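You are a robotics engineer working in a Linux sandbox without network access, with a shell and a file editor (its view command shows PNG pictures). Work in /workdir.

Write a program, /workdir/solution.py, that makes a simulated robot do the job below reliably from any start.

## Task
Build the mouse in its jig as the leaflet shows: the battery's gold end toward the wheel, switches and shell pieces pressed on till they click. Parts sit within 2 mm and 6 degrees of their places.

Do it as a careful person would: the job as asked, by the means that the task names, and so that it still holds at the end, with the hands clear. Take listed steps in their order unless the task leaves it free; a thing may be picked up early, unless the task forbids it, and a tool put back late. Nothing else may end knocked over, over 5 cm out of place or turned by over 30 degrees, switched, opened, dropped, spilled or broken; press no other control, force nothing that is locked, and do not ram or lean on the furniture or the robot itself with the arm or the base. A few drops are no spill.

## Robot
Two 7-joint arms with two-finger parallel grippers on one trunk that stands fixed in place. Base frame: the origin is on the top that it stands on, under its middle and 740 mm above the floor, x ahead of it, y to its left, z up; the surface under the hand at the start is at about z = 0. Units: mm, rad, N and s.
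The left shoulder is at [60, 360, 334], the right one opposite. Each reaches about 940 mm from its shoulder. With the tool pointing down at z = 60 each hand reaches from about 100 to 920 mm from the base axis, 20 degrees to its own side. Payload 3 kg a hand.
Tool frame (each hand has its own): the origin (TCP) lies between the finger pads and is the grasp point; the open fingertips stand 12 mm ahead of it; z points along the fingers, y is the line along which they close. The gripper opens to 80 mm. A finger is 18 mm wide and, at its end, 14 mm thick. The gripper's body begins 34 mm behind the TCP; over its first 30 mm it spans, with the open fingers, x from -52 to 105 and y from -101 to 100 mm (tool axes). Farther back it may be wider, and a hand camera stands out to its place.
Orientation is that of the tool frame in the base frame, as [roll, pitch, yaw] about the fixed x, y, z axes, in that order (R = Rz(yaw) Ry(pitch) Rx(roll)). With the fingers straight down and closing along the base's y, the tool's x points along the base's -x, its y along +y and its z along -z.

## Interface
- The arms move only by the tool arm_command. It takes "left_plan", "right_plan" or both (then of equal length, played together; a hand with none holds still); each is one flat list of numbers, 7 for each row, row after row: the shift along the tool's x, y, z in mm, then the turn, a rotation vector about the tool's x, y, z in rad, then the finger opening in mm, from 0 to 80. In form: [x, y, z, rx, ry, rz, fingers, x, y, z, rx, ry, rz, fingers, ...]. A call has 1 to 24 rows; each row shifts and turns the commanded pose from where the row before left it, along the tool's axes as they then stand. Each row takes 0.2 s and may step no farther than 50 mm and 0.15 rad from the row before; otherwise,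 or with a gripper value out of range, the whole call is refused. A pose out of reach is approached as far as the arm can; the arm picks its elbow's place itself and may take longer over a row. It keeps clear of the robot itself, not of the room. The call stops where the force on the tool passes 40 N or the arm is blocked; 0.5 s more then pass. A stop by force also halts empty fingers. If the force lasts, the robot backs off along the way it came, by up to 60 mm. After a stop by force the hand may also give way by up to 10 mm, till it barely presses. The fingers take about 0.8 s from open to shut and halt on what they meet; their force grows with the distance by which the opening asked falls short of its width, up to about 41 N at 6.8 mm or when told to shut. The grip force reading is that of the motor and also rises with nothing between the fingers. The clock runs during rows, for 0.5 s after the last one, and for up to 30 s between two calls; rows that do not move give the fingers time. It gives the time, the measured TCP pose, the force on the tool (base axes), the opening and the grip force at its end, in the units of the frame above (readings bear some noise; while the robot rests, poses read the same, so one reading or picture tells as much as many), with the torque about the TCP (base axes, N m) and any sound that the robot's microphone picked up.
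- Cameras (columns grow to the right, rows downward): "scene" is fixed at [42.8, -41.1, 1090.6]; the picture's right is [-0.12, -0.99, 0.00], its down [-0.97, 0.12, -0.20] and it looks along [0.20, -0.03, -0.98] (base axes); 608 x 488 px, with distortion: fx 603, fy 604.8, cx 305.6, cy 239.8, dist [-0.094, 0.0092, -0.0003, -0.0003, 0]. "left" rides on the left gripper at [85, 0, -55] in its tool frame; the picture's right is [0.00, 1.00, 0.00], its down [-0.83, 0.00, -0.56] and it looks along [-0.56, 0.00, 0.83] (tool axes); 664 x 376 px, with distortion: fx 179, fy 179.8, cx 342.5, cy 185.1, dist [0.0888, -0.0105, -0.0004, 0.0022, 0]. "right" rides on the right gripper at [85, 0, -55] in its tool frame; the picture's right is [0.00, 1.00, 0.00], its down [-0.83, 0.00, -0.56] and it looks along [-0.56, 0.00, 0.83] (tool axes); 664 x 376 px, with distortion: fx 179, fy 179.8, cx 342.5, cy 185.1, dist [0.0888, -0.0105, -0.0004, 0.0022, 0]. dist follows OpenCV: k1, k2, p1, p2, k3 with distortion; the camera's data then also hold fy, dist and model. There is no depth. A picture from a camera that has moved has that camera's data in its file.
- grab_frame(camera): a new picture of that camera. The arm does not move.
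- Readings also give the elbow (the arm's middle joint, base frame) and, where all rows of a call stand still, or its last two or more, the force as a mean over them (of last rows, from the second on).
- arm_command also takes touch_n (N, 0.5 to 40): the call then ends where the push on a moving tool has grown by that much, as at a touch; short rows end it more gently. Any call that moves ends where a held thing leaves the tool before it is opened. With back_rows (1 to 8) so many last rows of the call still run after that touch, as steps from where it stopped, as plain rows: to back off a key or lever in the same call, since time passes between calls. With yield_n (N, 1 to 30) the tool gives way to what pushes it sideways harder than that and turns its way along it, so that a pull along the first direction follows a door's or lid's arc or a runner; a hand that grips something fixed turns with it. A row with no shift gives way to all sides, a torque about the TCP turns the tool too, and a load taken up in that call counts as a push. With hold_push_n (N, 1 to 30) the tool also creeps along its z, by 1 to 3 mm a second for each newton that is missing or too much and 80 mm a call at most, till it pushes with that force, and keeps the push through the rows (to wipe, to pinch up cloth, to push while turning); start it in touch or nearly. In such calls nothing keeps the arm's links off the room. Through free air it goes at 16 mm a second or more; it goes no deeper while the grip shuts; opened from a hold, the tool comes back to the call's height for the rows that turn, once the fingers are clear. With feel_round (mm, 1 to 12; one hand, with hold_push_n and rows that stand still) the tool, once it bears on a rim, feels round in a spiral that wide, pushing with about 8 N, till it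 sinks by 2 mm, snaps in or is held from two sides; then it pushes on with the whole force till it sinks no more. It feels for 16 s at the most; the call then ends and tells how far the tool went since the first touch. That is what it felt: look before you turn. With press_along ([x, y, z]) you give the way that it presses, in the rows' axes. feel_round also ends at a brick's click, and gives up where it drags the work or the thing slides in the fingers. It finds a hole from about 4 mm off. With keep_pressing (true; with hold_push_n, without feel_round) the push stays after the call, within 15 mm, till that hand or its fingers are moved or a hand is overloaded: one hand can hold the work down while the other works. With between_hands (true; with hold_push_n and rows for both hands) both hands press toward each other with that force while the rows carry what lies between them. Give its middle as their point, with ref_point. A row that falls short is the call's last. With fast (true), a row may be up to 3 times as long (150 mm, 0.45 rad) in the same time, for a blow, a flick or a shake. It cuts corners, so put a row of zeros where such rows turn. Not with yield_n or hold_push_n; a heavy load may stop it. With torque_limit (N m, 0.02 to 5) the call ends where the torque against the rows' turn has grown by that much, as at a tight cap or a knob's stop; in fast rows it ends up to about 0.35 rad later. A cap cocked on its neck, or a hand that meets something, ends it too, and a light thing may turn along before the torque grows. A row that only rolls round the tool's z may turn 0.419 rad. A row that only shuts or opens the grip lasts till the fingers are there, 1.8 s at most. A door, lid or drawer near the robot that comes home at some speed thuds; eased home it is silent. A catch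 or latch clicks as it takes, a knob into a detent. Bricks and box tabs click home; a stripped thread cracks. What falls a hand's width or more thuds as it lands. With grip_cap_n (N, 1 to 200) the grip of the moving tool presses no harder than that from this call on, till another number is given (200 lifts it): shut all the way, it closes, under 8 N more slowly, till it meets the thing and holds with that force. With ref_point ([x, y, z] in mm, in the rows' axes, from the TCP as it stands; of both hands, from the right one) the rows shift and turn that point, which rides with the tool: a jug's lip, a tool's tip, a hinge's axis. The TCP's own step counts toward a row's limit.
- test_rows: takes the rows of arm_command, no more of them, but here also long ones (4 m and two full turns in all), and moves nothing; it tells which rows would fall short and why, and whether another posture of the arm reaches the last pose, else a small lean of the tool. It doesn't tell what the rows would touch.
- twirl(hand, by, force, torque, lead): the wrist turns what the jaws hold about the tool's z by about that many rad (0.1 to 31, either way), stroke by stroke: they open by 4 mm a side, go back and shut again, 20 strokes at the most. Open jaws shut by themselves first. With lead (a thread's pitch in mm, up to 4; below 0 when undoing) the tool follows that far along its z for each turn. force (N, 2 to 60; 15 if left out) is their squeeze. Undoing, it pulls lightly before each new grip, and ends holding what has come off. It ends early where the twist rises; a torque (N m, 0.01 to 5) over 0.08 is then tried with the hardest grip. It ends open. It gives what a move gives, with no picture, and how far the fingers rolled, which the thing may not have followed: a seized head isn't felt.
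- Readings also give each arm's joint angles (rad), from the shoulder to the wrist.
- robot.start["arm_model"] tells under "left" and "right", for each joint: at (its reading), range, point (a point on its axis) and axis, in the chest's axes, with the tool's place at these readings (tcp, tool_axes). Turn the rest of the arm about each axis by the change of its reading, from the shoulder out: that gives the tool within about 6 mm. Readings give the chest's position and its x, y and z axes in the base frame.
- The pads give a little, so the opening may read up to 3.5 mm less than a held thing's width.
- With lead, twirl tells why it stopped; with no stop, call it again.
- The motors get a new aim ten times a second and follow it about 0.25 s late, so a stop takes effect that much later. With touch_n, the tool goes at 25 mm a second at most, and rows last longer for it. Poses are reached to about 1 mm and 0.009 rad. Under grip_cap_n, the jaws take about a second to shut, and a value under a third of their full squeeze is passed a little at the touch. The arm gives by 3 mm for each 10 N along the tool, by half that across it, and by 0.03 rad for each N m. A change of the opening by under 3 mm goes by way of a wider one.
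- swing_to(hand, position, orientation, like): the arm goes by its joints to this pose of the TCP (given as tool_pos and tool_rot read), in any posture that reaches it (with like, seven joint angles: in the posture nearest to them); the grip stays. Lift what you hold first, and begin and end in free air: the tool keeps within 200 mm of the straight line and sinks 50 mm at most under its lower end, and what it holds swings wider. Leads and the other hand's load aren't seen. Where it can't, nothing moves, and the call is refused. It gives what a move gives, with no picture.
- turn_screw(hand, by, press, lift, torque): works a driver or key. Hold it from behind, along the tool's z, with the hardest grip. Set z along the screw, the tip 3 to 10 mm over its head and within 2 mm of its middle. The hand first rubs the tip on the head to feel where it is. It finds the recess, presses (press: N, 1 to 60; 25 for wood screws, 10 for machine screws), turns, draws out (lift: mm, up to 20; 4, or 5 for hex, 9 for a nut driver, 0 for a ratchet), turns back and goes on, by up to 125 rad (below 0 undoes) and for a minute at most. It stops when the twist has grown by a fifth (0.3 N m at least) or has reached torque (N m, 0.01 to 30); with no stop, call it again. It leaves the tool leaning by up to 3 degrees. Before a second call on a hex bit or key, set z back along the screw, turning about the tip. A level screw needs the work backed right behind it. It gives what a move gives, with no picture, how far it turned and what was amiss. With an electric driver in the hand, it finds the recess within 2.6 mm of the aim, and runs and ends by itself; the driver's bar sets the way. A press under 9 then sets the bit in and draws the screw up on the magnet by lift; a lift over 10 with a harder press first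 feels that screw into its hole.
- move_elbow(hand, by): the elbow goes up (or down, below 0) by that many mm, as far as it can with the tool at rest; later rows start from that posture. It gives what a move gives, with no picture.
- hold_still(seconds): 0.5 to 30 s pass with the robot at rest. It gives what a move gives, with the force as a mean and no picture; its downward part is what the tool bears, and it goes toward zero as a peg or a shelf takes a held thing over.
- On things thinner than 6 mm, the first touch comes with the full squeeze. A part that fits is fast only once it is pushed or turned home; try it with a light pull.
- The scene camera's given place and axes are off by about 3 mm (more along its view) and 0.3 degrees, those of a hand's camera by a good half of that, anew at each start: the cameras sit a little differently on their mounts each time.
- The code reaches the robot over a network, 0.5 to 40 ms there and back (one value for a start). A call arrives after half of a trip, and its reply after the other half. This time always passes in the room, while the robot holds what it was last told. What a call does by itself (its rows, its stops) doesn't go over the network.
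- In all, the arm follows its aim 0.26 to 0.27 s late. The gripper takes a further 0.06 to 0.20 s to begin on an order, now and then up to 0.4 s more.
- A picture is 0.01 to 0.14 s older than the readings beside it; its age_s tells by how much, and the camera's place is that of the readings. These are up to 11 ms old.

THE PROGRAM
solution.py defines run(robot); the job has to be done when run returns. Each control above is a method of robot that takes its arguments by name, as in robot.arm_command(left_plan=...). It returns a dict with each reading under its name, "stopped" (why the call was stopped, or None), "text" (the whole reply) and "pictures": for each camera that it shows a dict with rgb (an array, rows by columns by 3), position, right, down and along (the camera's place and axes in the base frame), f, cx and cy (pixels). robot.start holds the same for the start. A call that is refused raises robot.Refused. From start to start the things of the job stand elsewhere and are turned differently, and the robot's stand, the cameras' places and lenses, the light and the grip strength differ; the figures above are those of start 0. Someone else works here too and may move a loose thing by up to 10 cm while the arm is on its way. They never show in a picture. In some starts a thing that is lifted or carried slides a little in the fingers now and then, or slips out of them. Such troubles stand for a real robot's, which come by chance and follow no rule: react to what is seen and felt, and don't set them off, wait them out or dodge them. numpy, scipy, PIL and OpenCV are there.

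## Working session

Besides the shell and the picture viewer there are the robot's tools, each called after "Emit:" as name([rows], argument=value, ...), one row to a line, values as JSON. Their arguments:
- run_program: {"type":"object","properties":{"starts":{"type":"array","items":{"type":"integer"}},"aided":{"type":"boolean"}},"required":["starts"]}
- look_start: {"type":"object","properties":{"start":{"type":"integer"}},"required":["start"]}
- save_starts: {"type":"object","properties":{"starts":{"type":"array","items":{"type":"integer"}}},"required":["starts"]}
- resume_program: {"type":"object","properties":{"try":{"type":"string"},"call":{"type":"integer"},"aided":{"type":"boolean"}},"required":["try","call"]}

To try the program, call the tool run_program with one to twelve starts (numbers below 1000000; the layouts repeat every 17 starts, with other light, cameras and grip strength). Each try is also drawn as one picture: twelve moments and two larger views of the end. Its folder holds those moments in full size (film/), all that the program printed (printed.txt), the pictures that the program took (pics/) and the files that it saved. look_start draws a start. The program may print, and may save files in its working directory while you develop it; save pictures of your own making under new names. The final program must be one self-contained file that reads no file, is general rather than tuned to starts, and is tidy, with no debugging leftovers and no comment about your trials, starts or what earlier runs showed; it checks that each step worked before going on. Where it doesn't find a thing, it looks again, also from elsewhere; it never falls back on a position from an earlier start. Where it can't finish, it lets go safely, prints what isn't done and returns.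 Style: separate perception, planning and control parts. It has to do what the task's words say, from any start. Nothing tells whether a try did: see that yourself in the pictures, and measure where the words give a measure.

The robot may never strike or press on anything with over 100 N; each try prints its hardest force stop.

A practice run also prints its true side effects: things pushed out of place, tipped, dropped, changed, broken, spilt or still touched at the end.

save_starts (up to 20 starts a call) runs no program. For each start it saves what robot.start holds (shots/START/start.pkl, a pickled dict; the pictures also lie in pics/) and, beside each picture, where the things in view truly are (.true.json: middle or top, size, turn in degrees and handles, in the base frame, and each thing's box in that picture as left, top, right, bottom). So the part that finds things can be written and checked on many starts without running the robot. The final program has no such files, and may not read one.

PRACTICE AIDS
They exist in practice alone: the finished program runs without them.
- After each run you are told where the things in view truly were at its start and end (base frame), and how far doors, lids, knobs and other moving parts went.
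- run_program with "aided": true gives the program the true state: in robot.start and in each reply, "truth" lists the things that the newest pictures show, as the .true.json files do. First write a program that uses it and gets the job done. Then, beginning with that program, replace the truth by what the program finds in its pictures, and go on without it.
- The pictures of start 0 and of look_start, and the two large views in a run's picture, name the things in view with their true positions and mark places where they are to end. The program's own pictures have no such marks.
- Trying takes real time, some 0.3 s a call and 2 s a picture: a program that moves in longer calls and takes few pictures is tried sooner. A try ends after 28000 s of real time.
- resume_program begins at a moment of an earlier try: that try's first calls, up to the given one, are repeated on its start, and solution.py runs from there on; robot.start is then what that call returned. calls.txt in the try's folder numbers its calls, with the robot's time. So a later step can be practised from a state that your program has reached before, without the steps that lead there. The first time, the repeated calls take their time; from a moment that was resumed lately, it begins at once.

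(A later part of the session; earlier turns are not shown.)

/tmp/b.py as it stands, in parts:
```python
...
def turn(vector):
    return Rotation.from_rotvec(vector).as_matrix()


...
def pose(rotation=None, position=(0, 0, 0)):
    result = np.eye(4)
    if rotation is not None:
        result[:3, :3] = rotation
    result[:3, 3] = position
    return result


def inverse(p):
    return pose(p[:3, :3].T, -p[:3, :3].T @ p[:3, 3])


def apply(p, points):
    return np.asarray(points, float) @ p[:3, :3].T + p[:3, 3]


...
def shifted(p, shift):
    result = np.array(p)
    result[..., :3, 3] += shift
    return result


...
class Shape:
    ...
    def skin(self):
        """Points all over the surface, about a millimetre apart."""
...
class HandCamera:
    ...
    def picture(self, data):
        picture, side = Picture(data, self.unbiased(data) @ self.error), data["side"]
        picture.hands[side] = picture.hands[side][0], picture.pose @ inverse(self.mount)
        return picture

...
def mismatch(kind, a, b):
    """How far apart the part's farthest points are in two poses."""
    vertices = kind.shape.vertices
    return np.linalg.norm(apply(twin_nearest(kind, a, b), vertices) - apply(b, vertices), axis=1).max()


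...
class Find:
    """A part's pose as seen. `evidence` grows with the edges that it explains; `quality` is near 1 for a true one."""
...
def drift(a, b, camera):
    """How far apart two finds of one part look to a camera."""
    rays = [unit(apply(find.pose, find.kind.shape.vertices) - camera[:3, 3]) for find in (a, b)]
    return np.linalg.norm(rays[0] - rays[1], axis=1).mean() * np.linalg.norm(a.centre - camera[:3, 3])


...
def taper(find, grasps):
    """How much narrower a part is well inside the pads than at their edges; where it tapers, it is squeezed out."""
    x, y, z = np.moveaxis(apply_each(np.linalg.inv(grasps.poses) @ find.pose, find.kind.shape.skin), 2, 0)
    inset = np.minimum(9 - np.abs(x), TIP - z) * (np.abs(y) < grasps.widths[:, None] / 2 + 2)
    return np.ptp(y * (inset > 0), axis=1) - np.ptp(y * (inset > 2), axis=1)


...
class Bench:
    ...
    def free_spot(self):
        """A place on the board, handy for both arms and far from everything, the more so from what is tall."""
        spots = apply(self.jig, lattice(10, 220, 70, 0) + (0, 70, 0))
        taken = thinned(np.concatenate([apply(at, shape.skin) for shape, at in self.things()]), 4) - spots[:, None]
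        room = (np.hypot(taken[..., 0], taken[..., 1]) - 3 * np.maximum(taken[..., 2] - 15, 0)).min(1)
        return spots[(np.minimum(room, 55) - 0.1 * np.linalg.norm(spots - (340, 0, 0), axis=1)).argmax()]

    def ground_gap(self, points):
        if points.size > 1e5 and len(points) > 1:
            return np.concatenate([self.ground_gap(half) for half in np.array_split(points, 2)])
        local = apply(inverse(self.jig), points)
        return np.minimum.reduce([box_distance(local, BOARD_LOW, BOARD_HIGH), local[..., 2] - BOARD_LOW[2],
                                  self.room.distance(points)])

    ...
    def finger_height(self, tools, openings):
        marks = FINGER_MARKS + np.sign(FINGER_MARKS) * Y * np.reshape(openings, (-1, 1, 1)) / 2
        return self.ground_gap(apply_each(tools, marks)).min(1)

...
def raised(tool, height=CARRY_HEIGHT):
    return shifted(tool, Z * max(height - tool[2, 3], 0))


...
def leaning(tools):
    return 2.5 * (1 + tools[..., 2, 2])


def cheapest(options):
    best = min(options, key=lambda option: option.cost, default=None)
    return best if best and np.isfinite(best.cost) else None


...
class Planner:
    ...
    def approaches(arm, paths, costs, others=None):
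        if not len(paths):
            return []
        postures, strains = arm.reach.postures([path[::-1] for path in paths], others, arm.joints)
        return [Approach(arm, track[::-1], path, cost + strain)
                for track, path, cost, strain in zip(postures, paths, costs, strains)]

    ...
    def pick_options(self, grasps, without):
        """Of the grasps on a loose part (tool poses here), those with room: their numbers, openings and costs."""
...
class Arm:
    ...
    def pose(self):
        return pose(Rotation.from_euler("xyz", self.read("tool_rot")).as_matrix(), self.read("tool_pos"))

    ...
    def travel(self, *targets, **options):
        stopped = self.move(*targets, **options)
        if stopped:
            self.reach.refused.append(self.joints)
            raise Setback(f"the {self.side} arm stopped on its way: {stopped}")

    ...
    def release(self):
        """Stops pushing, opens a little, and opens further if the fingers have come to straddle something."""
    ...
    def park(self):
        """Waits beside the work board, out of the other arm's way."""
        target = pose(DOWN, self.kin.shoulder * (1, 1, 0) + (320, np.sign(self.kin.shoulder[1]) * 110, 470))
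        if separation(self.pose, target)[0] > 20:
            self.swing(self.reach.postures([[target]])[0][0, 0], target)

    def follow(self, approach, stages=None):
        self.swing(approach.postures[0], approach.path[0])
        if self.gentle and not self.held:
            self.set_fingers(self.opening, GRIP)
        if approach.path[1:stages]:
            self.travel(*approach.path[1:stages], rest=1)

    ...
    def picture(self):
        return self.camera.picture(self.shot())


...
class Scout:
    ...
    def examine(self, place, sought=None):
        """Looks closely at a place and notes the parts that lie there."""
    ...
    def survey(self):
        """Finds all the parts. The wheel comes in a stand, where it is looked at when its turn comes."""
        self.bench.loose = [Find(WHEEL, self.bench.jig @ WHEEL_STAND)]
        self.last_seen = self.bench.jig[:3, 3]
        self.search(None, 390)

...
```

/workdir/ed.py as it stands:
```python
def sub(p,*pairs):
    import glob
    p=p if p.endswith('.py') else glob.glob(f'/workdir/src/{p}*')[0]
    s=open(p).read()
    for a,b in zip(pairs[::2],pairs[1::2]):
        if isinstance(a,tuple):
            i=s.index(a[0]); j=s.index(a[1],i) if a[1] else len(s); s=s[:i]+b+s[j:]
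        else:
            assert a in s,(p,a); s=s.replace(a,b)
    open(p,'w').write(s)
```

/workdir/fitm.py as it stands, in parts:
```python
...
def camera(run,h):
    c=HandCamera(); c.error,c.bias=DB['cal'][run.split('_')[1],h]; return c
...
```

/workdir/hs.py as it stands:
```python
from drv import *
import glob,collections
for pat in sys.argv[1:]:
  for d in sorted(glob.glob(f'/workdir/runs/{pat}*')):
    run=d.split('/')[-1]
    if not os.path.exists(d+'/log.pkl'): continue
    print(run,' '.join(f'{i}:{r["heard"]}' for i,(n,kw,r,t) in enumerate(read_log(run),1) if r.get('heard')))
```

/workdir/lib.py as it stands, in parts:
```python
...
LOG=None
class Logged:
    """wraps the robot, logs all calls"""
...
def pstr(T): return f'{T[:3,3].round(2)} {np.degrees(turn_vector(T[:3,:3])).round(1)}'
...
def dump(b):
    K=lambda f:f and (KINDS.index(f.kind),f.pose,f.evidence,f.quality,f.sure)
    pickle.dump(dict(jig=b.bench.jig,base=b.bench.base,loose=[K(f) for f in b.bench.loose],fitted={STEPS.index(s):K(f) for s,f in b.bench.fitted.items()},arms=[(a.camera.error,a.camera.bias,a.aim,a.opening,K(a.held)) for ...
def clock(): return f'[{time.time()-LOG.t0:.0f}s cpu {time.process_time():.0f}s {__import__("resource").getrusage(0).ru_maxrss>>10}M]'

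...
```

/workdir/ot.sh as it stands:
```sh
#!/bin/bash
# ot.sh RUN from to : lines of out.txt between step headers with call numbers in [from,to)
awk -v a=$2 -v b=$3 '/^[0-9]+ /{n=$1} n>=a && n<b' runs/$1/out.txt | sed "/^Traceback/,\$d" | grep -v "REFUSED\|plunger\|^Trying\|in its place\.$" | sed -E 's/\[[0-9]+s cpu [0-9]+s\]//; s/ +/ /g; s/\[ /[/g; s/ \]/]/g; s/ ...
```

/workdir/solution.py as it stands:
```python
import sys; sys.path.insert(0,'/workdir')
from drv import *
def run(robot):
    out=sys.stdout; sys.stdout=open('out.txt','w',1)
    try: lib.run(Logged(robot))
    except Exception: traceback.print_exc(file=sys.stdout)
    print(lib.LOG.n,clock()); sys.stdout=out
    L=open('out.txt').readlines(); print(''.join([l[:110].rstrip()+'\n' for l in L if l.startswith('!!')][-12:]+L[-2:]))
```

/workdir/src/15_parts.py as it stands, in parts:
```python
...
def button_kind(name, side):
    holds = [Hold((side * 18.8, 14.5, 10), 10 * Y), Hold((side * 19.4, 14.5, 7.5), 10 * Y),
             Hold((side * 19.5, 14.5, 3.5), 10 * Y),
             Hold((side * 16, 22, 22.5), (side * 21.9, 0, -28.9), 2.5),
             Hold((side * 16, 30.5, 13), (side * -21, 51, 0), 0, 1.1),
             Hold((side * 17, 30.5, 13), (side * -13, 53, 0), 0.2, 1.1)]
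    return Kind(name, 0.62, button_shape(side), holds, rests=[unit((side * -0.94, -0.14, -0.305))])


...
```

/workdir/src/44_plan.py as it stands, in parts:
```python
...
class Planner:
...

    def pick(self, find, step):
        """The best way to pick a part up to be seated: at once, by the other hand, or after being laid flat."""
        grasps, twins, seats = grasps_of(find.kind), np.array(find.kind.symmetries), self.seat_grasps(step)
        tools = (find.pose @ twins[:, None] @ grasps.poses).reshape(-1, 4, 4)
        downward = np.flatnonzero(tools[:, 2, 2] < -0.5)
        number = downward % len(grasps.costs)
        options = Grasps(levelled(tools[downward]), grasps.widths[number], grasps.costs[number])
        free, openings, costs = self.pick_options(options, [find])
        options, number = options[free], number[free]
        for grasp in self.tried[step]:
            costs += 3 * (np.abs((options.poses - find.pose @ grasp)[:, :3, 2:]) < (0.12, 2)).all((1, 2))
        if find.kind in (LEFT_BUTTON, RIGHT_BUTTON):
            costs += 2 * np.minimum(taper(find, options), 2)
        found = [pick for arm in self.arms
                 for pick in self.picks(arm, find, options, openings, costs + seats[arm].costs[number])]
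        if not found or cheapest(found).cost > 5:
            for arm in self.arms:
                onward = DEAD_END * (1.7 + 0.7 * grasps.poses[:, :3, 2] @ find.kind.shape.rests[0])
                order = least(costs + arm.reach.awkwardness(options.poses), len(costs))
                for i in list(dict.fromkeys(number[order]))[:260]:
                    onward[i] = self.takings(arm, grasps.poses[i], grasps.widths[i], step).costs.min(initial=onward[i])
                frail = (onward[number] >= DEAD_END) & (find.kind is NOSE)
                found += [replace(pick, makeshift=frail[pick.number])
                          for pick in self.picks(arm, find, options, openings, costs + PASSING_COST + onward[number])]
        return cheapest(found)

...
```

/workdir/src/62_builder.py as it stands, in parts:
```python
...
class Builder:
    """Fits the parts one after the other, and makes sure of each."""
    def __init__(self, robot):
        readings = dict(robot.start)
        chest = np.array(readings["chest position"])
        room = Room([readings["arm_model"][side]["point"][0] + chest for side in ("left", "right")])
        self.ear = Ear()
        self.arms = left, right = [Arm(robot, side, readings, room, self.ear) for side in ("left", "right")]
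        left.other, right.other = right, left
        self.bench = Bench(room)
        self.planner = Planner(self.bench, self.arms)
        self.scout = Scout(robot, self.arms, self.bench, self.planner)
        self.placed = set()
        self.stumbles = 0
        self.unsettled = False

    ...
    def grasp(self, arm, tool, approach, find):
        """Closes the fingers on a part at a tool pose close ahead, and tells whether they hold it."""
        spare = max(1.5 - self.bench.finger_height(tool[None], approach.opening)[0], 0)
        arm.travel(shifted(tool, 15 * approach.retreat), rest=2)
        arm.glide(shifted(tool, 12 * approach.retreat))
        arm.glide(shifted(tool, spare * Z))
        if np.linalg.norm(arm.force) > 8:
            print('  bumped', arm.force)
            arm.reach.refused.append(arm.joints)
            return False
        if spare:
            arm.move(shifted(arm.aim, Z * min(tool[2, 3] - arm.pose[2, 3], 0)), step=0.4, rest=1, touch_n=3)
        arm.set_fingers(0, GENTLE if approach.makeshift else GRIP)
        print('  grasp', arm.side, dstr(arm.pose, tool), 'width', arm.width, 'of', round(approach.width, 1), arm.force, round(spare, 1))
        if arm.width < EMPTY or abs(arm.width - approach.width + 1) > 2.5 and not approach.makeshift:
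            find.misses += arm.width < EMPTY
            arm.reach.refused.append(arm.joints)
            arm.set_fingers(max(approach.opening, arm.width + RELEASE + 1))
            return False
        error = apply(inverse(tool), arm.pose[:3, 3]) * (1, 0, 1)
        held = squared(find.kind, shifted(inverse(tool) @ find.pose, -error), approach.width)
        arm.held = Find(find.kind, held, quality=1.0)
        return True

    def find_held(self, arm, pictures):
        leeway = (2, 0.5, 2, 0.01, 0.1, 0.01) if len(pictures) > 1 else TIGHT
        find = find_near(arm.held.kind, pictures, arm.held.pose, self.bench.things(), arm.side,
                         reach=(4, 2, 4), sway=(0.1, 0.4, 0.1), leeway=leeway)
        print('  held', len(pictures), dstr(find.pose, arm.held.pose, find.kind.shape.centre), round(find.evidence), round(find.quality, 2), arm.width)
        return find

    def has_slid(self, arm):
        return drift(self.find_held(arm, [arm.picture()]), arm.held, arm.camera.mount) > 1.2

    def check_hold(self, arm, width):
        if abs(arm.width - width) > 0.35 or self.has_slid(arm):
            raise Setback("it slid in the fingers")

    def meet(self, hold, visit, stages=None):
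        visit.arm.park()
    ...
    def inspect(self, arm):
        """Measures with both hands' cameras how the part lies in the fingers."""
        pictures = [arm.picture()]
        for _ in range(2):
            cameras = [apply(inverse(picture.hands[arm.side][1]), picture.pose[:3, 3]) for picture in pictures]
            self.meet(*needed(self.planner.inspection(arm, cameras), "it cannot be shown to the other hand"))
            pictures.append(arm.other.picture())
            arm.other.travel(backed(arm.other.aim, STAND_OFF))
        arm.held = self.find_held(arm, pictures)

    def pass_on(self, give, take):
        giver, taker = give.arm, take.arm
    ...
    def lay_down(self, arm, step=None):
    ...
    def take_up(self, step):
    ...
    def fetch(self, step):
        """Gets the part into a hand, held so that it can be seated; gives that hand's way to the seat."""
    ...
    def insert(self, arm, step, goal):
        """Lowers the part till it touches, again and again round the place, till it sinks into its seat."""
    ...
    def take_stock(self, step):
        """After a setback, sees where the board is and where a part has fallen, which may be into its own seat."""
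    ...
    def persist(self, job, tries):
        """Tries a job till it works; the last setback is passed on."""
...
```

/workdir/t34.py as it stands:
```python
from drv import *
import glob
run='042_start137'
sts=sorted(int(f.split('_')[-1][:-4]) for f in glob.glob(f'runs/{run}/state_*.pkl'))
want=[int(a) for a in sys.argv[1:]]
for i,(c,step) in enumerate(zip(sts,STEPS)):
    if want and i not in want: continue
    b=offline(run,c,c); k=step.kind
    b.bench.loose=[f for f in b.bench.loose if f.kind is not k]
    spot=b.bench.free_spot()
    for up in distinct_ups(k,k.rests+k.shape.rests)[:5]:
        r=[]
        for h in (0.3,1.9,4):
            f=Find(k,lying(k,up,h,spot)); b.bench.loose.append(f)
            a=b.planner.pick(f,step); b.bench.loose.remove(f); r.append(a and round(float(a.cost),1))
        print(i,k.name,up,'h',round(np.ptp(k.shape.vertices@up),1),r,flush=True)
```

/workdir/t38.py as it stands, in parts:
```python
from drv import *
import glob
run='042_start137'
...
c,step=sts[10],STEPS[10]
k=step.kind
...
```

Emit:
run_program(starts=[155,156,157,158,159,160,161,162], aided=true)

```text
start 155: the program ran to its end; ended at 1558 s after 947 calls; force stops 0; side effects: ms left is still touched; picture: runs/045_start155/film.png
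truly, at the start (base frame, mm): sensor lens middle [458.0, 75.0, 20.0], turned -145.0 degrees; mouse circuit board middle [193.0, -93.0, 21.0], turned -92.0 degrees; steel weight middle [437.0, -295.0, 19.0], turned -124.0 degrees; mouse battery middle [192.0, 88.0, 19.0], turned 48.0 degrees; red microswitch middle [422.0, 93.0, 17.0], turned 66.0 degrees; red microswitch middle [433.0, -20.0, 17.0], turned -64.0 degrees; left mouse button middle [392.0, -170.0, 20.0], turned -156.0 degrees; right mouse button middle [426.0, -223.0, 20.0], turned -26.0 degrees; teal palm cover middle [371.0, 230.0, 28.0], turned 111.0 degrees; mouse leaflet middle [625.0, -85.0, 133.0], turned -90.0 degrees; brown work board middle [350.0, -85.0, 15.0], turned -90.0 degrees; grey mouse base middle [300.0, -85.0, 19.0], turned -90.0 degrees
truly, at the end (base frame, mm): sensor lens middle [311.0, -86.0, 22.0], turned -90.0 degrees; mouse circuit board middle [325.0, -86.0, 30.0], turned -90.0 degrees; steel weight middle [276.0, -69.0, 22.0], turned 12.0 degrees; steel weight middle [276.0, -102.0, 22.0], turned 35.0 degrees; scroll wheel middle [333.0, -86.0, 37.0], turned -90.0 degrees; mouse battery middle [274.0, -86.0, 21.0], turned -90.0 degrees; red microswitch middle [336.0, -73.0, 27.0], turned 90.0 degrees; red microswitch middle [336.0, -98.0, 27.0], turned -89.0 degrees; nose strip middle [351.0, -86.0, 27.0], turned -90.0 degrees; orange speed key middle [312.0, -86.0, 37.0], turned -90.0 degrees; left mouse button middle [328.0, -68.0, 109.0], turned -88.0 degrees; right mouse button middle [426.0, -223.0, 20.0], turned -26.0 degrees; teal palm cover middle [371.0, 230.0, 28.0], turned 111.0 degrees; grey mouse base middle [299.0, -86.0, 19.0], turned -90.0 degrees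; brown work board middle [350.0, -85.0, 15.0], turned -90.0 degrees; mouse leaflet middle [625.0, -85.0, 133.0], turned -90.0 degrees
!! 299 there is no room to grasp it
!! 474 it slipped out of the fingers
!! 588 it is no longer where it was seen
!! 634 it slipped out of the fingers
!! 653 it slipped out of the fingers
!! 742 it slid in the fingers
!! 760 it slid in the fingers
!! 764 it slipped out of the fingers
!! 788 it slipped out of the fingers
!! 808 the fingers missed it
!! 833 the fingers missed it
!! 851 it slipped out of the fingers
KeyError: 'dev setbacks'
938 [1638s cpu 418s 524M]

start 156: the program ran to its end; ended at 1039 s after 686 calls; force stops 0; side effects: none; picture: runs/045_start156/film.png
truly, at the start (base frame, mm): sensor lens middle [462.0, 46.0, 20.0], turned 119.0 degrees; mouse circuit board middle [320.0, -258.0, 21.0], turned -138.0 degrees; steel weight middle [339.0, -372.0, 19.0], turned -82.0 degrees; steel weight middle [417.0, -91.0, 19.0], turned -157.0 degrees; scroll wheel middle [305.0, 0.0, 26.0], turned -90.0 degrees; mouse battery middle [455.0, -37.0, 19.0], turned 172.0 degrees; red microswitch middle [449.0, -216.0, 17.0], turned 116.0 degrees; red microswitch middle [460.0, 95.0, 17.0], turned 63.0 degrees; nose strip middle [385.0, -79.0, 16.0], turned -163.0 degrees; orange speed key middle [236.0, -343.0, 16.0], turned -124.0 degrees; left mouse button middle [159.0, 59.0, 8.0], turned -126.0 degrees; right mouse button middle [148.0, -225.0, 8.0], turned 146.0 degrees; teal palm cover middle [438.0, 145.0, 28.0], turned 92.0 degrees; mouse leaflet middle [626.0, -91.0, 133.0], turned -89.0 degrees; brown work board middle [350.0, -85.0, 15.0], turned -90.0 degrees; grey mouse base middle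 [300.0, -85.0, 19.0], turned -90.0 degrees
truly, at the end (base frame, mm): mouse circuit board middle [326.0, -85.0, 30.0], turned -90.0 degrees; scroll wheel middle [335.0, -85.0, 37.0], turned -90.0 degrees; nose strip middle [352.0, -85.0, 27.0], turned -91.0 degrees; orange speed key middle [314.0, -85.0, 37.0], turned -90.0 degrees; left mouse button middle [331.0, -68.0, 33.0], turned -89.0 degrees; right mouse button middle [331.0, -102.0, 33.0], turned -90.0 degrees; teal palm cover middle [275.0, -85.0, 33.0], turned -90.0 degrees
The mouse is built.
682 [1069s cpu 139s 424M]

start 157: the program ran to its end; ended at 1580 s after 930 calls; force stops 0; side effects: none; picture: runs/045_start157/film.png
truly, at the start (base frame, mm): sensor lens middle [232.0, 169.0, 20.0], turned 102.0 degrees; mouse circuit board middle [136.0, 118.0, 21.0], turned 49.0 degrees; steel weight middle [406.0, 7.0, 19.0], turned -107.0 degrees; steel weight middle [157.0, -64.0, 19.0], turned 40.0 degrees; scroll wheel middle [255.0, 0.0, 26.0], turned -90.0 degrees; mouse battery middle [348.0, -244.0, 19.0], turned -155.0 degrees; red microswitch middle [232.0, 200.0, 17.0], turned 131.0 degrees; red microswitch middle [393.0, -88.0, 17.0], turned 71.0 degrees; nose strip middle [97.0, -111.0, 4.0], turned 28.0 degrees; orange speed key middle [437.0, -79.0, 16.0], turned -179.0 degrees; left mouse button middle [370.0, 121.0, 20.0], turned -16.0 degrees; right mouse button middle [132.0, -4.0, 11.0], turned 11.0 degrees; teal palm cover middle [378.0, -165.0, 28.0], turned -60.0 degrees; mouse leaflet middle [581.0, -117.0, 133.0], turned -89.0 degrees; brown work board middle [300.0, -85.0, 15.0], turned -90.0 degrees; grey mouse base middle [250.0, -85.0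, 19.0], turned -90.0 degrees
truly, at the end (base frame, mm): mouse circuit board middle [276.0, -85.0, 30.0], turned -90.0 degrees; scroll wheel middle [284.0, -85.0, 37.0], turned -89.0 degrees; red microswitch middle [287.0, -97.0, 27.0], turned 90.0 degrees; nose strip middle [302.0, -84.0, 27.0], turned -92.0 degrees; orange speed key middle [263.0, -85.0, 37.0], turned -90.0 degrees; left mouse button middle [281.0, -68.0, 33.0], turned -89.0 degrees; right mouse button middle [281.0, -101.0, 33.0], turned -90.0 degrees; teal palm cover middle [225.0, -85.0, 33.0], turned -90.0 degrees
!! 695 it slipped out of the fingers
!! 817 it slid in the fingers
!! 835 it slid in the fingers
!! 856 it slid in the fingers
The mouse is built.
923 [1604s cpu 270s 407M]

start 158: the program ran to its end; ended at 1358 s after 837 calls; force stops 0; side effects: none; picture: runs/045_start158/film.png
truly, at the start (base frame, mm): sensor lens middle [215.0, 77.0, 20.0], turned -73.0 degrees; mouse circuit board middle [467.0, -107.0, 21.0], turned -29.0 degrees; steel weight middle [237.0, 15.0, 19.0], turned 23.0 degrees; steel weight middle [248.0, 70.0, 19.0], turned 147.0 degrees; scroll wheel middle [305.0, 50.0, 26.0], turned -90.0 degrees; mouse battery middle [402.0, -214.0, 19.0], turned 10.0 degrees; red microswitch middle [321.0, 251.0, 17.0], turned -165.0 degrees; nose strip middle [453.0, -23.0, 16.0], turned 94.0 degrees; orange speed key middle [447.0, 43.0, 16.0], turned 63.0 degrees; left mouse button middle [352.0, 166.0, 28.0], turned -28.0 degrees; right mouse button middle [139.0, -170.0, 8.0], turned -11.0 degrees; teal palm cover middle [387.0, 264.0, 28.0], turned 34.0 degrees; mouse leaflet middle [624.0, -32.0, 133.0], turned -89.0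 degrees
truly, at the end (base frame, mm): steel weight middle [277.0, -18.0, 22.0], turned 150.0 degrees; scroll wheel middle [335.0, -34.0, 37.0], turned -90.0 degrees; mouse battery middle [276.0, -34.0, 21.0], turned -90.0 degrees; orange speed key middle [313.0, -34.0, 37.0], turned -89.0 degrees; left mouse button middle [331.0, -17.0, 33.0], turned -89.0 degrees; right mouse button middle [331.0, -51.0, 33.0], turned -90.0 degrees; teal palm cover middle [275.0, -35.0, 33.0], turned -89.0 degrees
!! 215 it slipped out of the fingers
!! 401 it slipped out of the fingers
!! 659 it slipped out of the fingers
!! 681 it slipped out of the fingers
!! 798 it slid in the fingers
The mouse is built.
829 [1288s cpu 159s 344M]

start 159: the program ran to its end; ended at 1206 s after 762 calls; force stops 0; side effects: none; picture: runs/045_start159/film.png
truly, at the start (base frame, mm): sensor lens middle [180.0, -44.0, 8.0], turned 83.0 degrees; mouse circuit board middle [193.0, -96.0, 21.0], turned -60.0 degrees; steel weight middle [239.0, -282.0, 19.0], turned -117.0 degrees; steel weight middle [463.0, -159.0, 19.0], turned -78.0 degrees; scroll wheel middle [305.0, 50.0, 26.0], turned -90.0 degrees; mouse battery middle [462.0, -205.0, 19.0], turned -7.0 degrees; red microswitch middle [326.0, 138.0, 17.0], turned -80.0 degrees; red microswitch middle [414.0, 170.0, 17.0], turned 96.0 degrees; nose strip middle [182.0, -279.0, 4.0], turned 176.0 degrees; orange speed key middle [146.0, -169.0, 2.0], turned -163.0 degrees; left mouse button middle [380.0, -184.0, 20.0], turned 93.0 degrees; right mouse button middle [209.0, -258.0, 20.0], turned 77.0 degrees; teal palm cover middle [233.0, 259.0, 28.0], turned -162.0 degrees; mouse leaflet middle [625.0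, -35.0, 133.0], turned -90.0 degrees
truly, at the end (base frame, mm): mouse circuit board middle [327.0, -35.0, 30.0], turned -91.0 degrees; scroll wheel middle [335.0, -36.0, 37.0], turned -89.0 degrees; nose strip middle [352.0, -35.0, 27.0], turned -90.0 degrees; orange speed key middle [314.0, -35.0, 37.0], turned -91.0 degrees; left mouse button middle [331.0, -19.0, 33.0], turned -91.0 degrees; right mouse button middle [331.0, -52.0, 33.0], turned -91.0 degrees; teal palm cover middle [275.0, -34.0, 33.0], turned -91.0 degrees
The mouse is built.
759 [1205s cpu 188s 423M]

start 160: the program ran to its end; ended at 1361 s after 830 calls; force stops 0; side effects: none; picture: runs/045_start160/film.png
truly, at the start (base frame, mm): sensor lens middle [399.0, -112.0, 20.0], turned 22.0 degrees; mouse circuit board middle [147.0, 111.0, 9.0], turned 57.0 degrees; steel weight middle [404.0, -276.0, 19.0], turned -179.0 degrees; steel weight middle [438.0, -191.0, 19.0], turned -94.0 degrees; scroll wheel middle [305.0, 50.0, 26.0], turned -90.0 degrees; mouse battery middle [145.0, -188.0, 7.0], turned 170.0 degrees; red microswitch middle [74.0, 53.0, 5.0], turned 124.0 degrees; nose strip middle [388.0, -172.0, 16.0], turned -63.0 degrees; orange speed key middle [224.0, -195.0, 16.0], turned 105.0 degrees; left mouse button middle [464.0, 53.0, 20.0], turned -59.0 degrees; right mouse button middle [431.0, -73.0, 20.0], turned 3.0 degrees; teal palm cover middle [229.0, 163.0, 29.0], turned 10.0 degrees; mouse leaflet middle [625.0, -35.0, 133.0], turned -90.0 degrees; brown work board middle [350.0, -35.0, 15.0], turned -90.0 degrees; grey mouse base middle [300.0, -35.0, 19.0], turned -90.0 degrees
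truly, at the end (base frame, mm): scroll wheel middle [334.0, -35.0, 37.0], turned -91.0 degrees; orange speed key middle [314.0, -35.0, 37.0], turned -90.0 degrees; left mouse button middle [331.0, -18.0, 33.0], turned -90.0 degrees; right mouse button middle [331.0, -51.0, 33.0], turned -91.0 degrees; teal palm cover middle [275.0, -34.0, 33.0], turned -90.0 degrees
The mouse is built.
825 [1270s cpu 190s 608M]

start 161: the program ran to its end; ended at 1167 s after 736 calls; force stops 0; side effects: none; picture: runs/045_start161/film.png
truly, at the start (base frame, mm): sensor lens middle [408.0, -113.0, 20.0], turned -174.0 degrees; mouse circuit board middle [477.0, 111.0, 21.0], turned -28.0 degrees; steel weight middle [424.0, -217.0, 19.0], turned -85.0 degrees; steel weight middle [245.0, -168.0, 19.0], turned 66.0 degrees; scroll wheel middle [305.0, 50.0, 26.0], turned -90.0 degrees; mouse battery middle [161.0, -170.0, 7.0], turned -33.0 degrees; red microswitch middle [377.0, 88.0, 17.0], turned 124.0 degrees; red microswitch middle [426.0, 196.0, 17.0], turned -150.0 degrees; nose strip middle [377.0, -299.0, 16.0], turned -132.0 degrees; orange speed key middle [237.0, -310.0, 16.0], turned -8.0 degrees; left mouse button middle [420.0, -237.0, 21.0], turned 37.0 degrees; right mouse button middle [326.0, -108.0, 20.0], turned -142.0 degrees; teal palm cover middle [184.0, -10.0, 22.0], turned -153.0 degrees; mouse leaflet middle [635.0, -31.0, 133.0], turned -90.0 degrees; brown work board middle [350.0, -35.0, 15.0], turned -90.0 degrees; grey mouse base middle [300.0, -35.0, 19.0], turned -90.0 degrees
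truly, at the end (base frame, mm): mouse circuit board middle [326.0, -34.0, 30.0], turned -90.0 degrees; scroll wheel middle [334.0, -33.0, 37.0], turned -90.0 degrees; red microswitch middle [337.0, -46.0, 27.0], turned -90.0 degrees; nose strip middle [352.0, -34.0, 27.0], turned -90.0 degrees; orange speed key middle [313.0, -34.0, 37.0], turned -90.0 degrees; left mouse button middle [331.0, -18.0, 33.0], turned -90.0 degrees; right mouse button middle [331.0, -51.0, 33.0], turned -91.0 degrees; teal palm cover middle [275.0, -34.0, 33.0], turned -90.0 degrees
The mouse is built.
733 [1274s cpu 226s 395M]

start 162: the program ran to its end; ended at 1289 s after 786 calls; force stops 0; side effects: none; picture: runs/045_start162/film.png
truly, at the start (base frame, mm): sensor lens middle [389.0, 213.0, 20.0], turned -22.0 degrees; mouse circuit board middle [442.0, 124.0, 21.0], turned 168.0 degrees; steel weight middle [221.0, -147.0, 19.0], turned 47.0 degrees; steel weight middle [421.0, -81.0, 19.0], turned -22.0 degrees; scroll wheel middle [305.0, 50.0, 26.0], turned -90.0 degrees; mouse battery middle [200.0, -94.0, 19.0], turned 119.0 degrees; red microswitch middle [345.0, 256.0, 17.0], turned 103.0 degrees; nose strip middle [202.0, -202.0, 16.0], turned -115.0 degrees; orange speed key middle [154.0, -186.0, 2.0], turned -7.0 degrees; left mouse button middle [359.0, -188.0, 20.0], turned 130.0 degrees; right mouse button middle [204.0, -271.0, 20.0], turned -7.0 degrees; teal palm cover middle [258.0, 129.0, 29.0], turned -119.0 degrees; mouse leaflet middle [629.0, -59.0, 133.0], turned -90.0 degrees; brown work board middle [350.0, -35.0, 15.0], turned -90.0 degrees; grey mouse base middle [300.0, -35.0, 19.0], turned -90.0 degrees
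truly, at the end (base frame, mm): scroll wheel middle [333.0, -35.0, 37.0], turned -90.0 degrees; orange speed key middle [312.0, -35.0, 37.0], turned -91.0 degrees; left mouse button middle [330.0, -19.0, 33.0], turned -90.0 degrees; right mouse button middle [330.0, -52.0, 33.0], turned -91.0 degrees; teal palm cover middle [274.0, -35.0, 33.0], turned -90.0 degrees
!! 625 it slid in the fingers
!! 643 it slid in the fingers
!! 662 it slid in the fingers
The mouse is built.
784 [1346s cpu 211s 385M]
```

```bash
cd /workdir; python hs.py 045 | sed -E 's/[0-9]+://g'; ./ot.sh 045_start155 660 2000 | cut -c1-140; tail -12 runs/045_start155/out.txt | head -0
```

```text
045_start155 snap snap thud snap snap thud
045_start156 snap snap snap snap snap snap snap
045_start157 snap snap snap snap snap snap snap
045_start158 snap snap snap snap snap thud snap snap
045_start159 snap snap snap snap snap snap snap
045_start160 snap snap snap snap snap snap snap
045_start161 snap snap snap snap snap snap snap
045_start162 snap snap snap snap snap snap snap
742 left button [1410s cpu 382s 524M]
 board 744 [-0.16 -0.2 -0.] [-0. -0. -0.2] 1.8
 held 3 [0.01 -0.12 -0.05] [-0.1 -0.3 0.2] 137 0.94 53.9
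 held 1 [-0.66 0.13 -1.18] [0.5 -2.9 -1.6] 124 0.97 53.9
!! 760 it slid in the fingers 
760 left button [1432s cpu 385s 524M]
 board 762 [-0.06 -0.29 -0.] [-0. -0. -0.1] 1.82
!! 764 it slipped out of the fingers 
764 left button [1438s cpu 386s 524M]
 board 766 [0.11 0.06 -0.] [-0. -0. -0.3] 1.73
 examined 773 [475. 19. 17.] 915 2 False ('left button', ([468.9, 39. , 21.9]), 1.24)
 review 779 [-0.14 -0.2 0.73] [0.2 -0.1 0.4] 1.12
 again 1.17 0.44 cost 6.4
 grasp right [-0.14 0.06 0.] [0.1 -0. -0.] width 53.5 of 56.0 [-0.2 -0.1 -0.2] 0
!! 788 it slipped out of the fingers 
788 left button [1465s cpu 393s 524M]
 board 790 [-0.07 -0.28 -0.] [-0. -0. -0.2] 1.84
 examined 797 [457. 38. 25.] 1219 2 False ('left button', ([457.5, 34.8, 22.3]), 1.1)
 again 1.1 0.06 cost 6.1
 grasp right [-1.47 0.06 2.78] [-0.2 -0.1 0.] width 49.0 of 55.1 [-2.6 -1.2 6.4] 1.2
!! 808 the fingers missed it 
808 left button [1485s cpu 398s 524M]
 board 810 [-0.04 -0.24 -0.] [-0. -0. -0.2] 1.84
 review 816 [4.94 0.23 0.18] [-0.3 -0.1 -7.4] 0.32
 examined 823 [465. 39. 25.] 1191 2 False ('left button', ([465. , 35.1, 22.1]), 1.25)
 again 1.18 0.17 cost 8.1
 grasp right [0.27 0.58 2.51] [0. -0.1 -0.] width 51.0 of 56.0 [-1.2 -0.1 5.4] 0
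!! 833 the fingers missed it 
833 left button [1510s cpu 404s 524M]
 board 835 [-0.31 -0.03 -0.] [-0. -0. -0.1] 1.77
 review 841 [1.08 0.26 -0.24] [-0.1 0.1 -1.8] 1.25
 again 1.06 0.16 cost 8.9
 grasp left [0.46 0.16 1.31] [-0.2 -0. -0.] width 53.1 of 56.0 [-1.1 -0.9 3.5] 1.2
!! 851 it slipped out of the fingers 
852 left button [1530s cpu 408s 524M]
 board 855 [-0.09 -0.05 -0.] [0. -0. -0.2] 1.78
 examined 862 [467. 39. 25.] 959 2 False ('left button', ([467.5, 34.9, 21.9]), 1.14)
 again 1.08 0.16 cost 9.5
 grasp left [0.21 0.54 0.4] [0. 0. 0.1] width 53.6 of 56.0 [-0.5 -0.1 0.4] 0.5
 held 3 [-0.22 -1.55 -0.2] [-3.1 -1.7 -5.8] 144 0.97 53.6
 held 2 [0.16 -0.19 -0.54] [-0.7 -0.7 -0.1] 119 0.83 53.8
 grasp right [-0.5 0.39 -0.16] [0.1 -0.1 0.1] width 36.3 of 37.3 [0.7 -0.4 -0.5] 0
 held 3 [-0.01 -0.1 1.05] [-5. 2.2 0.5] 67 0.65 35.4
 held 2 [-0.46 -0.24 0.19] [-2.5 -0.4 -2.1] 93 0.81 35.3
 grasp left [-0.2 -0.13 -0.06] [0.1 0.1 -0.1] width 54.0 of 56.0 [-0.2 0. -1.1] 0
 held 3 [0.17 -0.15 0.36] [0.7 0.7 0.8] 140 0.95 54.0
 held 1 [-0.45 0.1 -0.99] [0.5 -3.8 -1.2] 117 1.03 54.0
```

```bash
cd /workdir && ./ot.sh 045_start162 560 700 | cut -c1-120 | grep -v still | head -42;  echo; ./ot.sh 045_start157 760 870 | cut -c1-120 | grep -v still | head -36
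```

```text
573 right button [1060s cpu 179s 385M]
 again 1.12 0.22 cost 5.4
 grasp left [-0.09 -0.12 -0.16] [0.1 -0. -0.] width 8.8 of 10.0 [1.1 -0.3 0.4] 0
 held 3 [0.31 -0.15 0.55] [1.3 1.1 -0.3] 110 0.96 8.8
 held 2 [0.07 -0.02 0.6] [-0.9 2.1 -0.1] 137 1.13 8.8
 grasp right [-0.22 -0.81 -0.14] [0.1 0.1 0.2] width 54.1 of 56.0 [-1.1 -0.8 0.4] 0
 held 3 [-0.08 0.26 0.29] [-0.3 1.4 -0.8] 152 1.02 54.1
 held 1 [-0.47 0.09 -1.07] [-0.3 -3.8 0.6] 114 1.0 54.1
!! 625 it slid in the fingers 
625 right button [1126s cpu 184s 385M]
 board 627 [0.16 0.36 0.] [0. 0. 0.2] 1.63
 held 3 [0.01 -0.01 0.23] [0.1 0. 0.1] 143 0.95 54.1
 held 1 [-0.51 0.12 -1.15] [-0.3 -3.8 0.6] 115 1.01 53.9
!! 643 it slid in the fingers 
643 right button [1150s cpu 187s 385M]
 board 645 [0.01 0.3 0.] [0. 0. 0.2] 1.67
 held 3 [-0.15 0.1 0.06] [0.4 -0.2 -0.2] 142 0.97 53.9
 held 1 [-0.47 0.08 -1.08] [-0.5 -3.7 0.5] 116 1.02 53.9
!! 662 it slid in the fingers 
662 right button [1174s cpu 190s 385M]
 board 664 [0.05 0.21 0.] [0. -0. 0.1] 1.65
 held 3 [0.07 -0.01 0.15] [-0.3 0.3 0.1] 148 0.97 53.9
 laid 682 [441. 14. 31.] [0.48 -0.5 -1.67] [0.3 0.1 0.] [0.44 0.18 0.88]
 examined 691 [441. 14. 31.] 1299 2 False ('right button', ([449.4, 11.8, 22.2]), 1.1)
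 again 1.07 0.21 cost 6.6
 grasp left [0.29 -0.1 0.2] [0.2 -0.1 -0.2] width 53.0 of 55.1 [-0.5 0.9 0.6] 1.2
 held 3 [0.06 -0.34 -0.07] [-1.3 0.4 -1.7] 114 0.88 53.0
 held 1 [-0.1 -0.15 0.12] [-0. 0.2 -0.3] 78 0.76 53.0
 hover 719 left [21.81 31.25 21.62] [170.2 17.4 -46.2]
 held 1 [-0.06 -0.14 0.14] [-0.1 0. -0.4] 98 0.96 53.0
 poke [0.21 0.17 9.25] 5 0 53.0
 poke [-0.27 -0.34 6.75] 5 0 53.0
 base 733 [0.78 -0.88 -0.05] [-0. 0. -0.2] 1.51 placed [0.53 0.64 0.68] [-2.4 1.4 -0.6] 0.83 true [-0.3 -0. -0.5] yaw -9
 press right button 738 [0.26 -0.54 1.43] [0.2 0.2 0.1] {'snaps': 6, 'pops': 0} [25.96 24.93 45.92] [-0. 0. -1.]
 base 744 [0.41 -0.62 -0.05] [-0. -0. -0.3] 1.76 placed [0.16 0.32 0.31] [0.9 -0. -0.] 0.98 true [-0.2 0.3 -0.1] yaw -90

786 palm cover [1411s cpu 246s 407M]
 review 792 [0.24 0.34 0.43] [0.3 -0.3 -0.1] 1.07
 again 0.83 0.46 cost 1.2
 grasp left [0.53 -0.23 0.22] [0.2 0.1 0.1] width 55.4 of 55.5 [-0.8 0.4 -0.3] 0
 held 3 [-0.23 -0.21 -0.23] [0.3 -1. 0.9] 144 0.66 54.4
 held 1 [1.43 0.18 1.32] [0.2 -7.8 -0.3] 148 0.59 54.4
!! 817 it slid in the fingers 
817 palm cover [1448s cpu 252s 407M]
 board 819 [0.51 -0.21 0.] [-0. -0. -0.] 1.17
 held 3 [2.75 -0.18 4.3] [-0.3 -2.4 -0.] 196 0.95 54.4
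!! 835 it slid in the fingers 
835 palm cover [1477s cpu 255s 407M]
 board 837 [0.23 0.05 0.] [0. -0. -0.] 1.54
 held 3 [1.98 0.22 4.05] [0.5 2.5 -0.4] 189 0.88 52.5
 held 1 [0.85 0.31 2.12] [-0.3 -1. -0.1] 199 0.78 52.5
!! 856 it slid in the fingers 
856 palm cover [1506s cpu 258s 407M]
 board 858 [0.4 0.07 0.] [-0. -0. 0.1] 1.21
 held 3 [1.44 0.23 3.54] [-0.9 1.5 -0.3] 214 0.98 52.2
 laid 874 [389. -25. 41.] [-1.43 -0.37 -2.22] [-0. -0.1 0.1] [0.56 -0.12 0.82]
 examined 884 [389. -25. 41.] 2177 2 False ('palm cover', ([392.5, -16.1, 27.5]), 1.25)
 again 0.7 0.27 cost 1.8
 grasp left [0.09 -0.17 0.45] [-0.1 0. 0.2] width 55.0 of 55.5 [-0.4 0. 0.] 0
 held 3 [-0.18 -0.06 -0.93] [1.1 -1.3 0.3] 198 0.9 54.9
 held 1 [-0.27 0.04 0.07] [-0.4 -0.1 0.2] 280 0.94 54.9
 hover 910 left [-0.16 -6.99 23.65] [119.2 120. -13.3]
 held 1 [-0.33 0.06 0.05] [-0.4 -0.2 0.2] 195 0.76 54.9
 poke [0.51 0.83 -0.76] 7 0 55.0
 base 921 [-0.15 1.29 -0.01] [0. -0. 0.6] 1.6 placed [-0.25 -0.49 -0.57] [-0.2 1. -0.6] 0.68 true [-0. -0.2 0.2] yaw -90
The mouse is built.
```

```bash
cd /workdir && grep -n "def drift" -A10 src/*.py | cut -d- -f3- ; grep -n "def mismatch" -A6 src/*.py | cut -d- -f3-; cat > e.py <<'E'
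from ed import sub
sub('15','0, 1.1)','0, 1.35)','0.2, 1.1)','0.2, 1.35)')
sub('44','''        free, openings, costs = self.pick_options(options, [find])
        options, number = options[free], number[free]
        for grasp''','''        if find.kind in (LEFT_BUTTON, RIGHT_BUTTON):
            options = self.scoops(find, options)
        free, openings, costs = self.pick_options(options, [find])
        options, number = options[free], number[free]
        for grasp''',
'''        if find.kind in (LEFT_BUTTON, RIGHT_BUTTON):
            costs += 2 * np.minimum(taper(find, options), 2)
''','',
'''                frail = (''','''                if find.kind in (LEFT_BUTTON, RIGHT_BUTTON):
                    onward = np.minimum(onward, np.where(grasps.widths > 50, 2 * PASSING_COST, np.inf))
                frail = (''',
'''    def pick(self, find, step):''','''    def scoops(self, find, grasps):
        """Where a button's tip lies on the ground, only upright fingers that slide along the ground can catch it."""
        if self.bench.ground_gap(apply(find.pose, find.kind.shape.skin[find.kind.shape.skin[:, 1] > 55])).min() > 2.5:
            return grasps
        heights, endwise = self.bench.finger_height(grasps.poses, grasps.widths), grasps.widths > 50
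        grasps = replace(grasps, poses=shifted(grasps.poses, -np.outer(endwise * np.clip(heights - 0.3, 0, 4), Z)))
        return replace(grasps, costs=grasps.costs + endwise * (4 * taper(find, grasps) + 20 * leaning(grasps.poses)))

    def pick(self, find, step):''')
sub('62',('    def has_slid','    def check_hold'),'''    def has_slid(self, arm):
        """Whether the hand's own camera sees the part otherwise than in all its glances since the part last moved."""
        find = self.find_held(arm, [arm.picture()])
        slid = min(drift(find, other, arm.camera.mount) for other in [arm.held, *self.glances]) > 1.2
        self.glances += [find] * bool(slid)
        return slid

''','''        arm.held = self.find_held(arm, pictures)

''','''        before, arm.held = arm.held, self.find_held(arm, pictures)
        self.glances *= bool(mismatch(before.kind, before.pose, arm.held.pose) < 0.8)
        self.glances.append(self.find_held(arm, pictures[:1]))

''','''        arm.held = Find(find.kind, held, quality=1.0)
''','''        arm.held, self.glances = Find(find.kind, held, quality=1.0), []
''','''        self.stumbles = 0
        self.unsettled''','''        self.glances = []
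        self.stumbles = 0
        self.unsettled''')
E
python e.py; python t38.py; python t34.py 10
```

```text
src/24_fit.py:134:def drift(a, b, camera):
    """How far apart two finds of one part look to a camera."""
    rays = [unit(apply(find.pose, find.kind.shape.vertices) - camera[:3, 3]) for find in (a, b)]
    return np.linalg.norm(rays[0] - rays[1], axis=1).mean() * np.linalg.norm(a.centre - camera[:3, 3])


def judge(kind, views, at):
    evidence = length = 0
    for view in views:
        outline = view.outline(kind.shape, at)
        if not len(outline.points):
src/24_fit.py:77:def mismatch(kind, a, b):
    """How far apart the part's farthest points are in two poses."""
    vertices = kind.shape.vertices
    return np.linalg.norm(apply(twin_nearest(kind, a, b), vertices) - apply(b, vertices), axis=1).max()


LOOSE = np.array([5, 5, 5, 0.3, 0.3, 0.3])
0 8.9 56.0 [-21.27  31.37  15.23] [ 0.91 -0.21 -0.36] [-0.  0. -1.] [0.45]
1 9.2 56.0 [-23.14  32.04  10.14] [ 0.91 -0.21 -0.36] [-0.  0. -1.] [0.45]
2 9.2 56.0 [-19.41  30.7   20.33] [ 0.91 -0.21 -0.36] [-0.  0. -1.] [0.49]
3 9.2 56.0 [-22.08  31.48  16.62] [ 0.85 -0.19 -0.49] [ 0.15 -0.   -0.99] [0.41]
4 9.7 56.0 [-23.88  32.35  11.56] [ 0.85 -0.19 -0.49] [-0.15  0.   -0.99] [0.45]
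5 10.6 56.0 [-20.14  30.8   21.91] [ 0.85 -0.19 -0.49] [-0.15  0.   -0.99] [1.13]
0 6.4 56.0 [-18.89  30.6   20.09] [ 0.9  -0.21 -0.39] [ 0. -0. -1.] [0.23]
1 7.9 56.0 [-20.98  31.31  14.88] [ 0.9  -0.21 -0.39] [-0.  0. -1.] [0.22]
2 8.1 56.0 [-23.9   32.52  14.74] [ 0.7  -0.13 -0.7 ] [-0.37  0.01 -0.93] [0.]
3 8.3 56.0 [-22.94  32.22   9.87] [ 0.9  -0.21 -0.39] [-0.  0. -1.] [0.22]
4 9.4 56.0 [-18.89  30.6   20.09] [ 0.9  -0.21 -0.39] [ 0. -0. -1.] [0.23]
5 9.7 56.0 [-20.31  30.96  19.48] [ 0.94 -0.23 -0.26] [-0.14 -0.   -0.99] [0.47]
10 left button [ 0.94 -0.14 -0.31] h 19.1 [4.2, 4.2, 4.3]
10 left button [ 0.85 -0.21 -0.49] h 19.4 [4.2, 4.2, 4.2]
10 left button [-0.91  0.21  0.36] h 17.3 [8.9, 8.9, 8.9]
10 left button [ 0.64 -0.06  0.77] h 39.0 [3.1, 3.9, 3.1]
10 left button [-0.39  0.    0.92] h 30.9 [2.4, 2.5, 2.4]
```

```bash
cd /workdir && cat > dev_t.py <<'E'
import sys; sys.path.insert(0,'/workdir')
from drv import *
def trials(b):
    b.persist(b.scout.find_board,3); b.scout.survey()
    def button(step):
        print(lib.LOG.n,step.kind.name,dump(b),clock())
        if b.unsettled: b.take_stock(step)
        a=b.fetch(step); w=a.arm.width; a.arm.other.park(); a.arm.follow(a,1); b.check_hold(a.arm,w); print('  READY',pstr(inverse(a.arm.held.pose)))
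        b.scout.examine(*b.lay_down(a.arm))
    def nose(step):
        print(lib.LOG.n,step.kind.name,dump(b),clock())
        if b.unsettled: b.take_stock(step)
        b.planner.tried[step]=b.planner.tried[step][-1:]
        arm=b.take_up(step); s=1 if arm.side=='left' else -1
        spot=b.bench.free_spot(); t=pose(turn(X*-s*0.9)@DOWN,spot+Z*72)
        a=cheapest(b.planner.approaches(arm,[[raised(t,150),t]],[0],arm.other.balls)); arm.follow(a)
        arm.release(); arm.travel(raised(t,150)); b.scout.last_seen=spot; print('  DROPPED')
    for i in range(3): b.persist(lambda:button(STEPS[10]),6)
    for i in range(9): b.persist(lambda:nose(STEPS[9]),6)
def run(robot):
    out=sys.stdout; sys.stdout=open('out.txt','w',1)
    L=Logged(robot); L.limit=640
    try: trials(Builder(L))
    except Exception: traceback.print_exc(file=sys.stdout)
    print(lib.LOG.n,clock()); sys.stdout=out
    L=open('out.txt').readlines(); print(''.join([l[:110].rstrip()+'\n' for l in L if l.startswith('!!')][-12:]+L[-2:]))
E
cp dev_t.py solution.py; python -c "
from drv import *
print(dump,pstr)"; ./ot.sh 045_start155 190 660 | cut -c1-130 | grep -v "still\|held\|poke\|hover\|base " | head -70
```

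```text
<function dump at 0x7ff04413c2c0> <function pstr at 0x7ff044083ba0>
213 switch [588s cpu 141s 524M]
 again 0.9 0.21 cost 3.1
 grasp left [-0.14 -0.34 -0.1] [0.1 0.1 -0.] width 11.8 of 12.7 [0.1 0.3 0.4] 0
237 wheel [615s cpu 145s 524M]
 review 243 [0.02 0.11 -0.6] [-0. 0. 0.7] 1.1
 again 0.51 0.1 cost 1.4
 grasp left [0.31 -0.2 -0.11] [-0. -0.1 -0.1] width 6.4 of 7.2 [-0.8 -1.7 -0.2] 0
!! 251 it slipped out of the fingers 
251 wheel [633s cpu 149s 524M]
 board 255 [-0.08 -0.24 0.] [-0. 0. 0.1] 1.83
 in seat 277 [-3.04 1.94 2.55] [11.1 -0. -0.1] 0.25
 in mouse 277 [-14. -5. 12.] 0.74 0.53
 in mouse 277 [-10. -4. 22.] 0.44 0.43
 in mouse 277 [-13. -19. 8.] 0.8 0.51
 in mouse 277 [-12. -9. 22.] 0.41 0.48
 in mouse 277 [-15. 11. 17.] 0.46 0.28
 in mouse 277 [-17. 14. 35.] 0.35 0.2
 in mouse 277 [-12. -29. 8.] 0.73 0.64
 in mouse 277 [-14. -27. 25.] 0.27 0.14
 in mouse 277 [-10. 42. 11.] 0.54 0.26
 in mouse 277 [-7. 40. 19.] 0.25 0.12
 in mouse 277 [3. -10. 15.] 0.75 0.47
 in mouse 277 [13. -6. 22.] 0.71 0.27
 in mouse 277 [-2. -11. 13.] 0.78 0.48
 in mouse 277 [9. -9. 20.] 0.66 0.27
 in mouse 277 [0. 9. 19.] 0.49 0.24
 in mouse 277 [10. 11. 25.] 0.5 0.18
 in mouse 277 [-2. -34. 10.] 0.85 0.37
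 in mouse 277 [2. -28. 22.] 0.47 0.32
 in mouse 277 [-9. 43. 12.] 0.54 0.22
 in mouse 277 [9. 39. 23.] 0.34 0.06
 in mouse 277 [2. -47. 9.] 0.57 0.45
 in mouse 277 [1. -47. 19.] 0.25 0.07
 in mouse 277 [-5. 47. 13.] 0.42 0.17
 in mouse 277 [3. 53. 25.] 0.32 0.18
 in mouse 277 [20. -5. 19.] 0.75 0.37
 in mouse 277 [15. -10. 20.] 0.66 0.31
 in mouse 277 [15. -18. 12.] 0.78 0.29
 in mouse 277 [15. -6. 21.] 0.7 0.27
 in mouse 277 [20. 8. 21.] 0.68 0.31
 in mouse 277 [19. 16. 25.] 0.67 0.24
 in mouse 277 [9. -37. 9.] 0.67 0.49
 in mouse 277 [17. -27. 21.] 0.55 0.24
 in mouse 277 [28. 37. 21.] 0.49 -0.04
 in mouse 277 [19. 27. 27.] 0.38 0.16
 again 1.01 0.58 cost 0.8
 grasp right [0.17 -0.11 0.09] [-0.2 0. -0.1] width 10.3 of 10.9 [0. -0.4 -0.2] 0
 laid 289 [420. -35. 17.] [0.31 0.36 -3.17] [0.1 -0.1 -0.] [-0.02 0.04 1.]
 examined 299 [420. -35. 17.] 92 2 False ('weight', ([420.4, -34.6, 18.6]), 1.1)
!! 299 there is no room to grasp it 
300 wheel [826s cpu 248s 524M]
 board 302 [0.04 -0.19 0.] [-0. -0. 0.] 1.87
 review 307 [0.81 1.91 0.02] [0.1 2.1 -0.5] 0.44
 in seat 323 [-4.07 0.37 2.81] [0.5 -0. 0.4] 0.26
 in mouse 323 [-12. -27. 10.] 0.79 0.56
 in mouse 323 [-13. -9. 21.] 0.53 0.37
 in mouse 323 [-7. -37. 11.] 0.71 0.52
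 in mouse 323 [-9. -32. 23.] 0.34 0.46
 in mouse 323 [-11. -29. 10.] 0.8 0.6
 in mouse 323 [13. -16. 21.] 0.72 0.26
 in mouse 323 [0. -34. 12.] 0.73 0.42
 in mouse 323 [2. -27. 22.] 0.48 0.24
 in mouse 323 [-13. -7. 13.] 0.73 0.54
 in mouse 323 [-8. -6. 22.] 0.62 0.33
 in mouse 323 [-12. -7. 12.] 0.81 0.5
 in mouse 323 [13. -5. 22.] 0.63 0.22
 in mouse 323 [0. -47. 9.] 0.57 0.39
 in mouse 323 [-2. -47. 24.] 0.15 0.29
 in mouse 323 [16. -15. 21.] 0.7 0.3
 in mouse 323 [14. -7. 21.] 0.63 0.29
```

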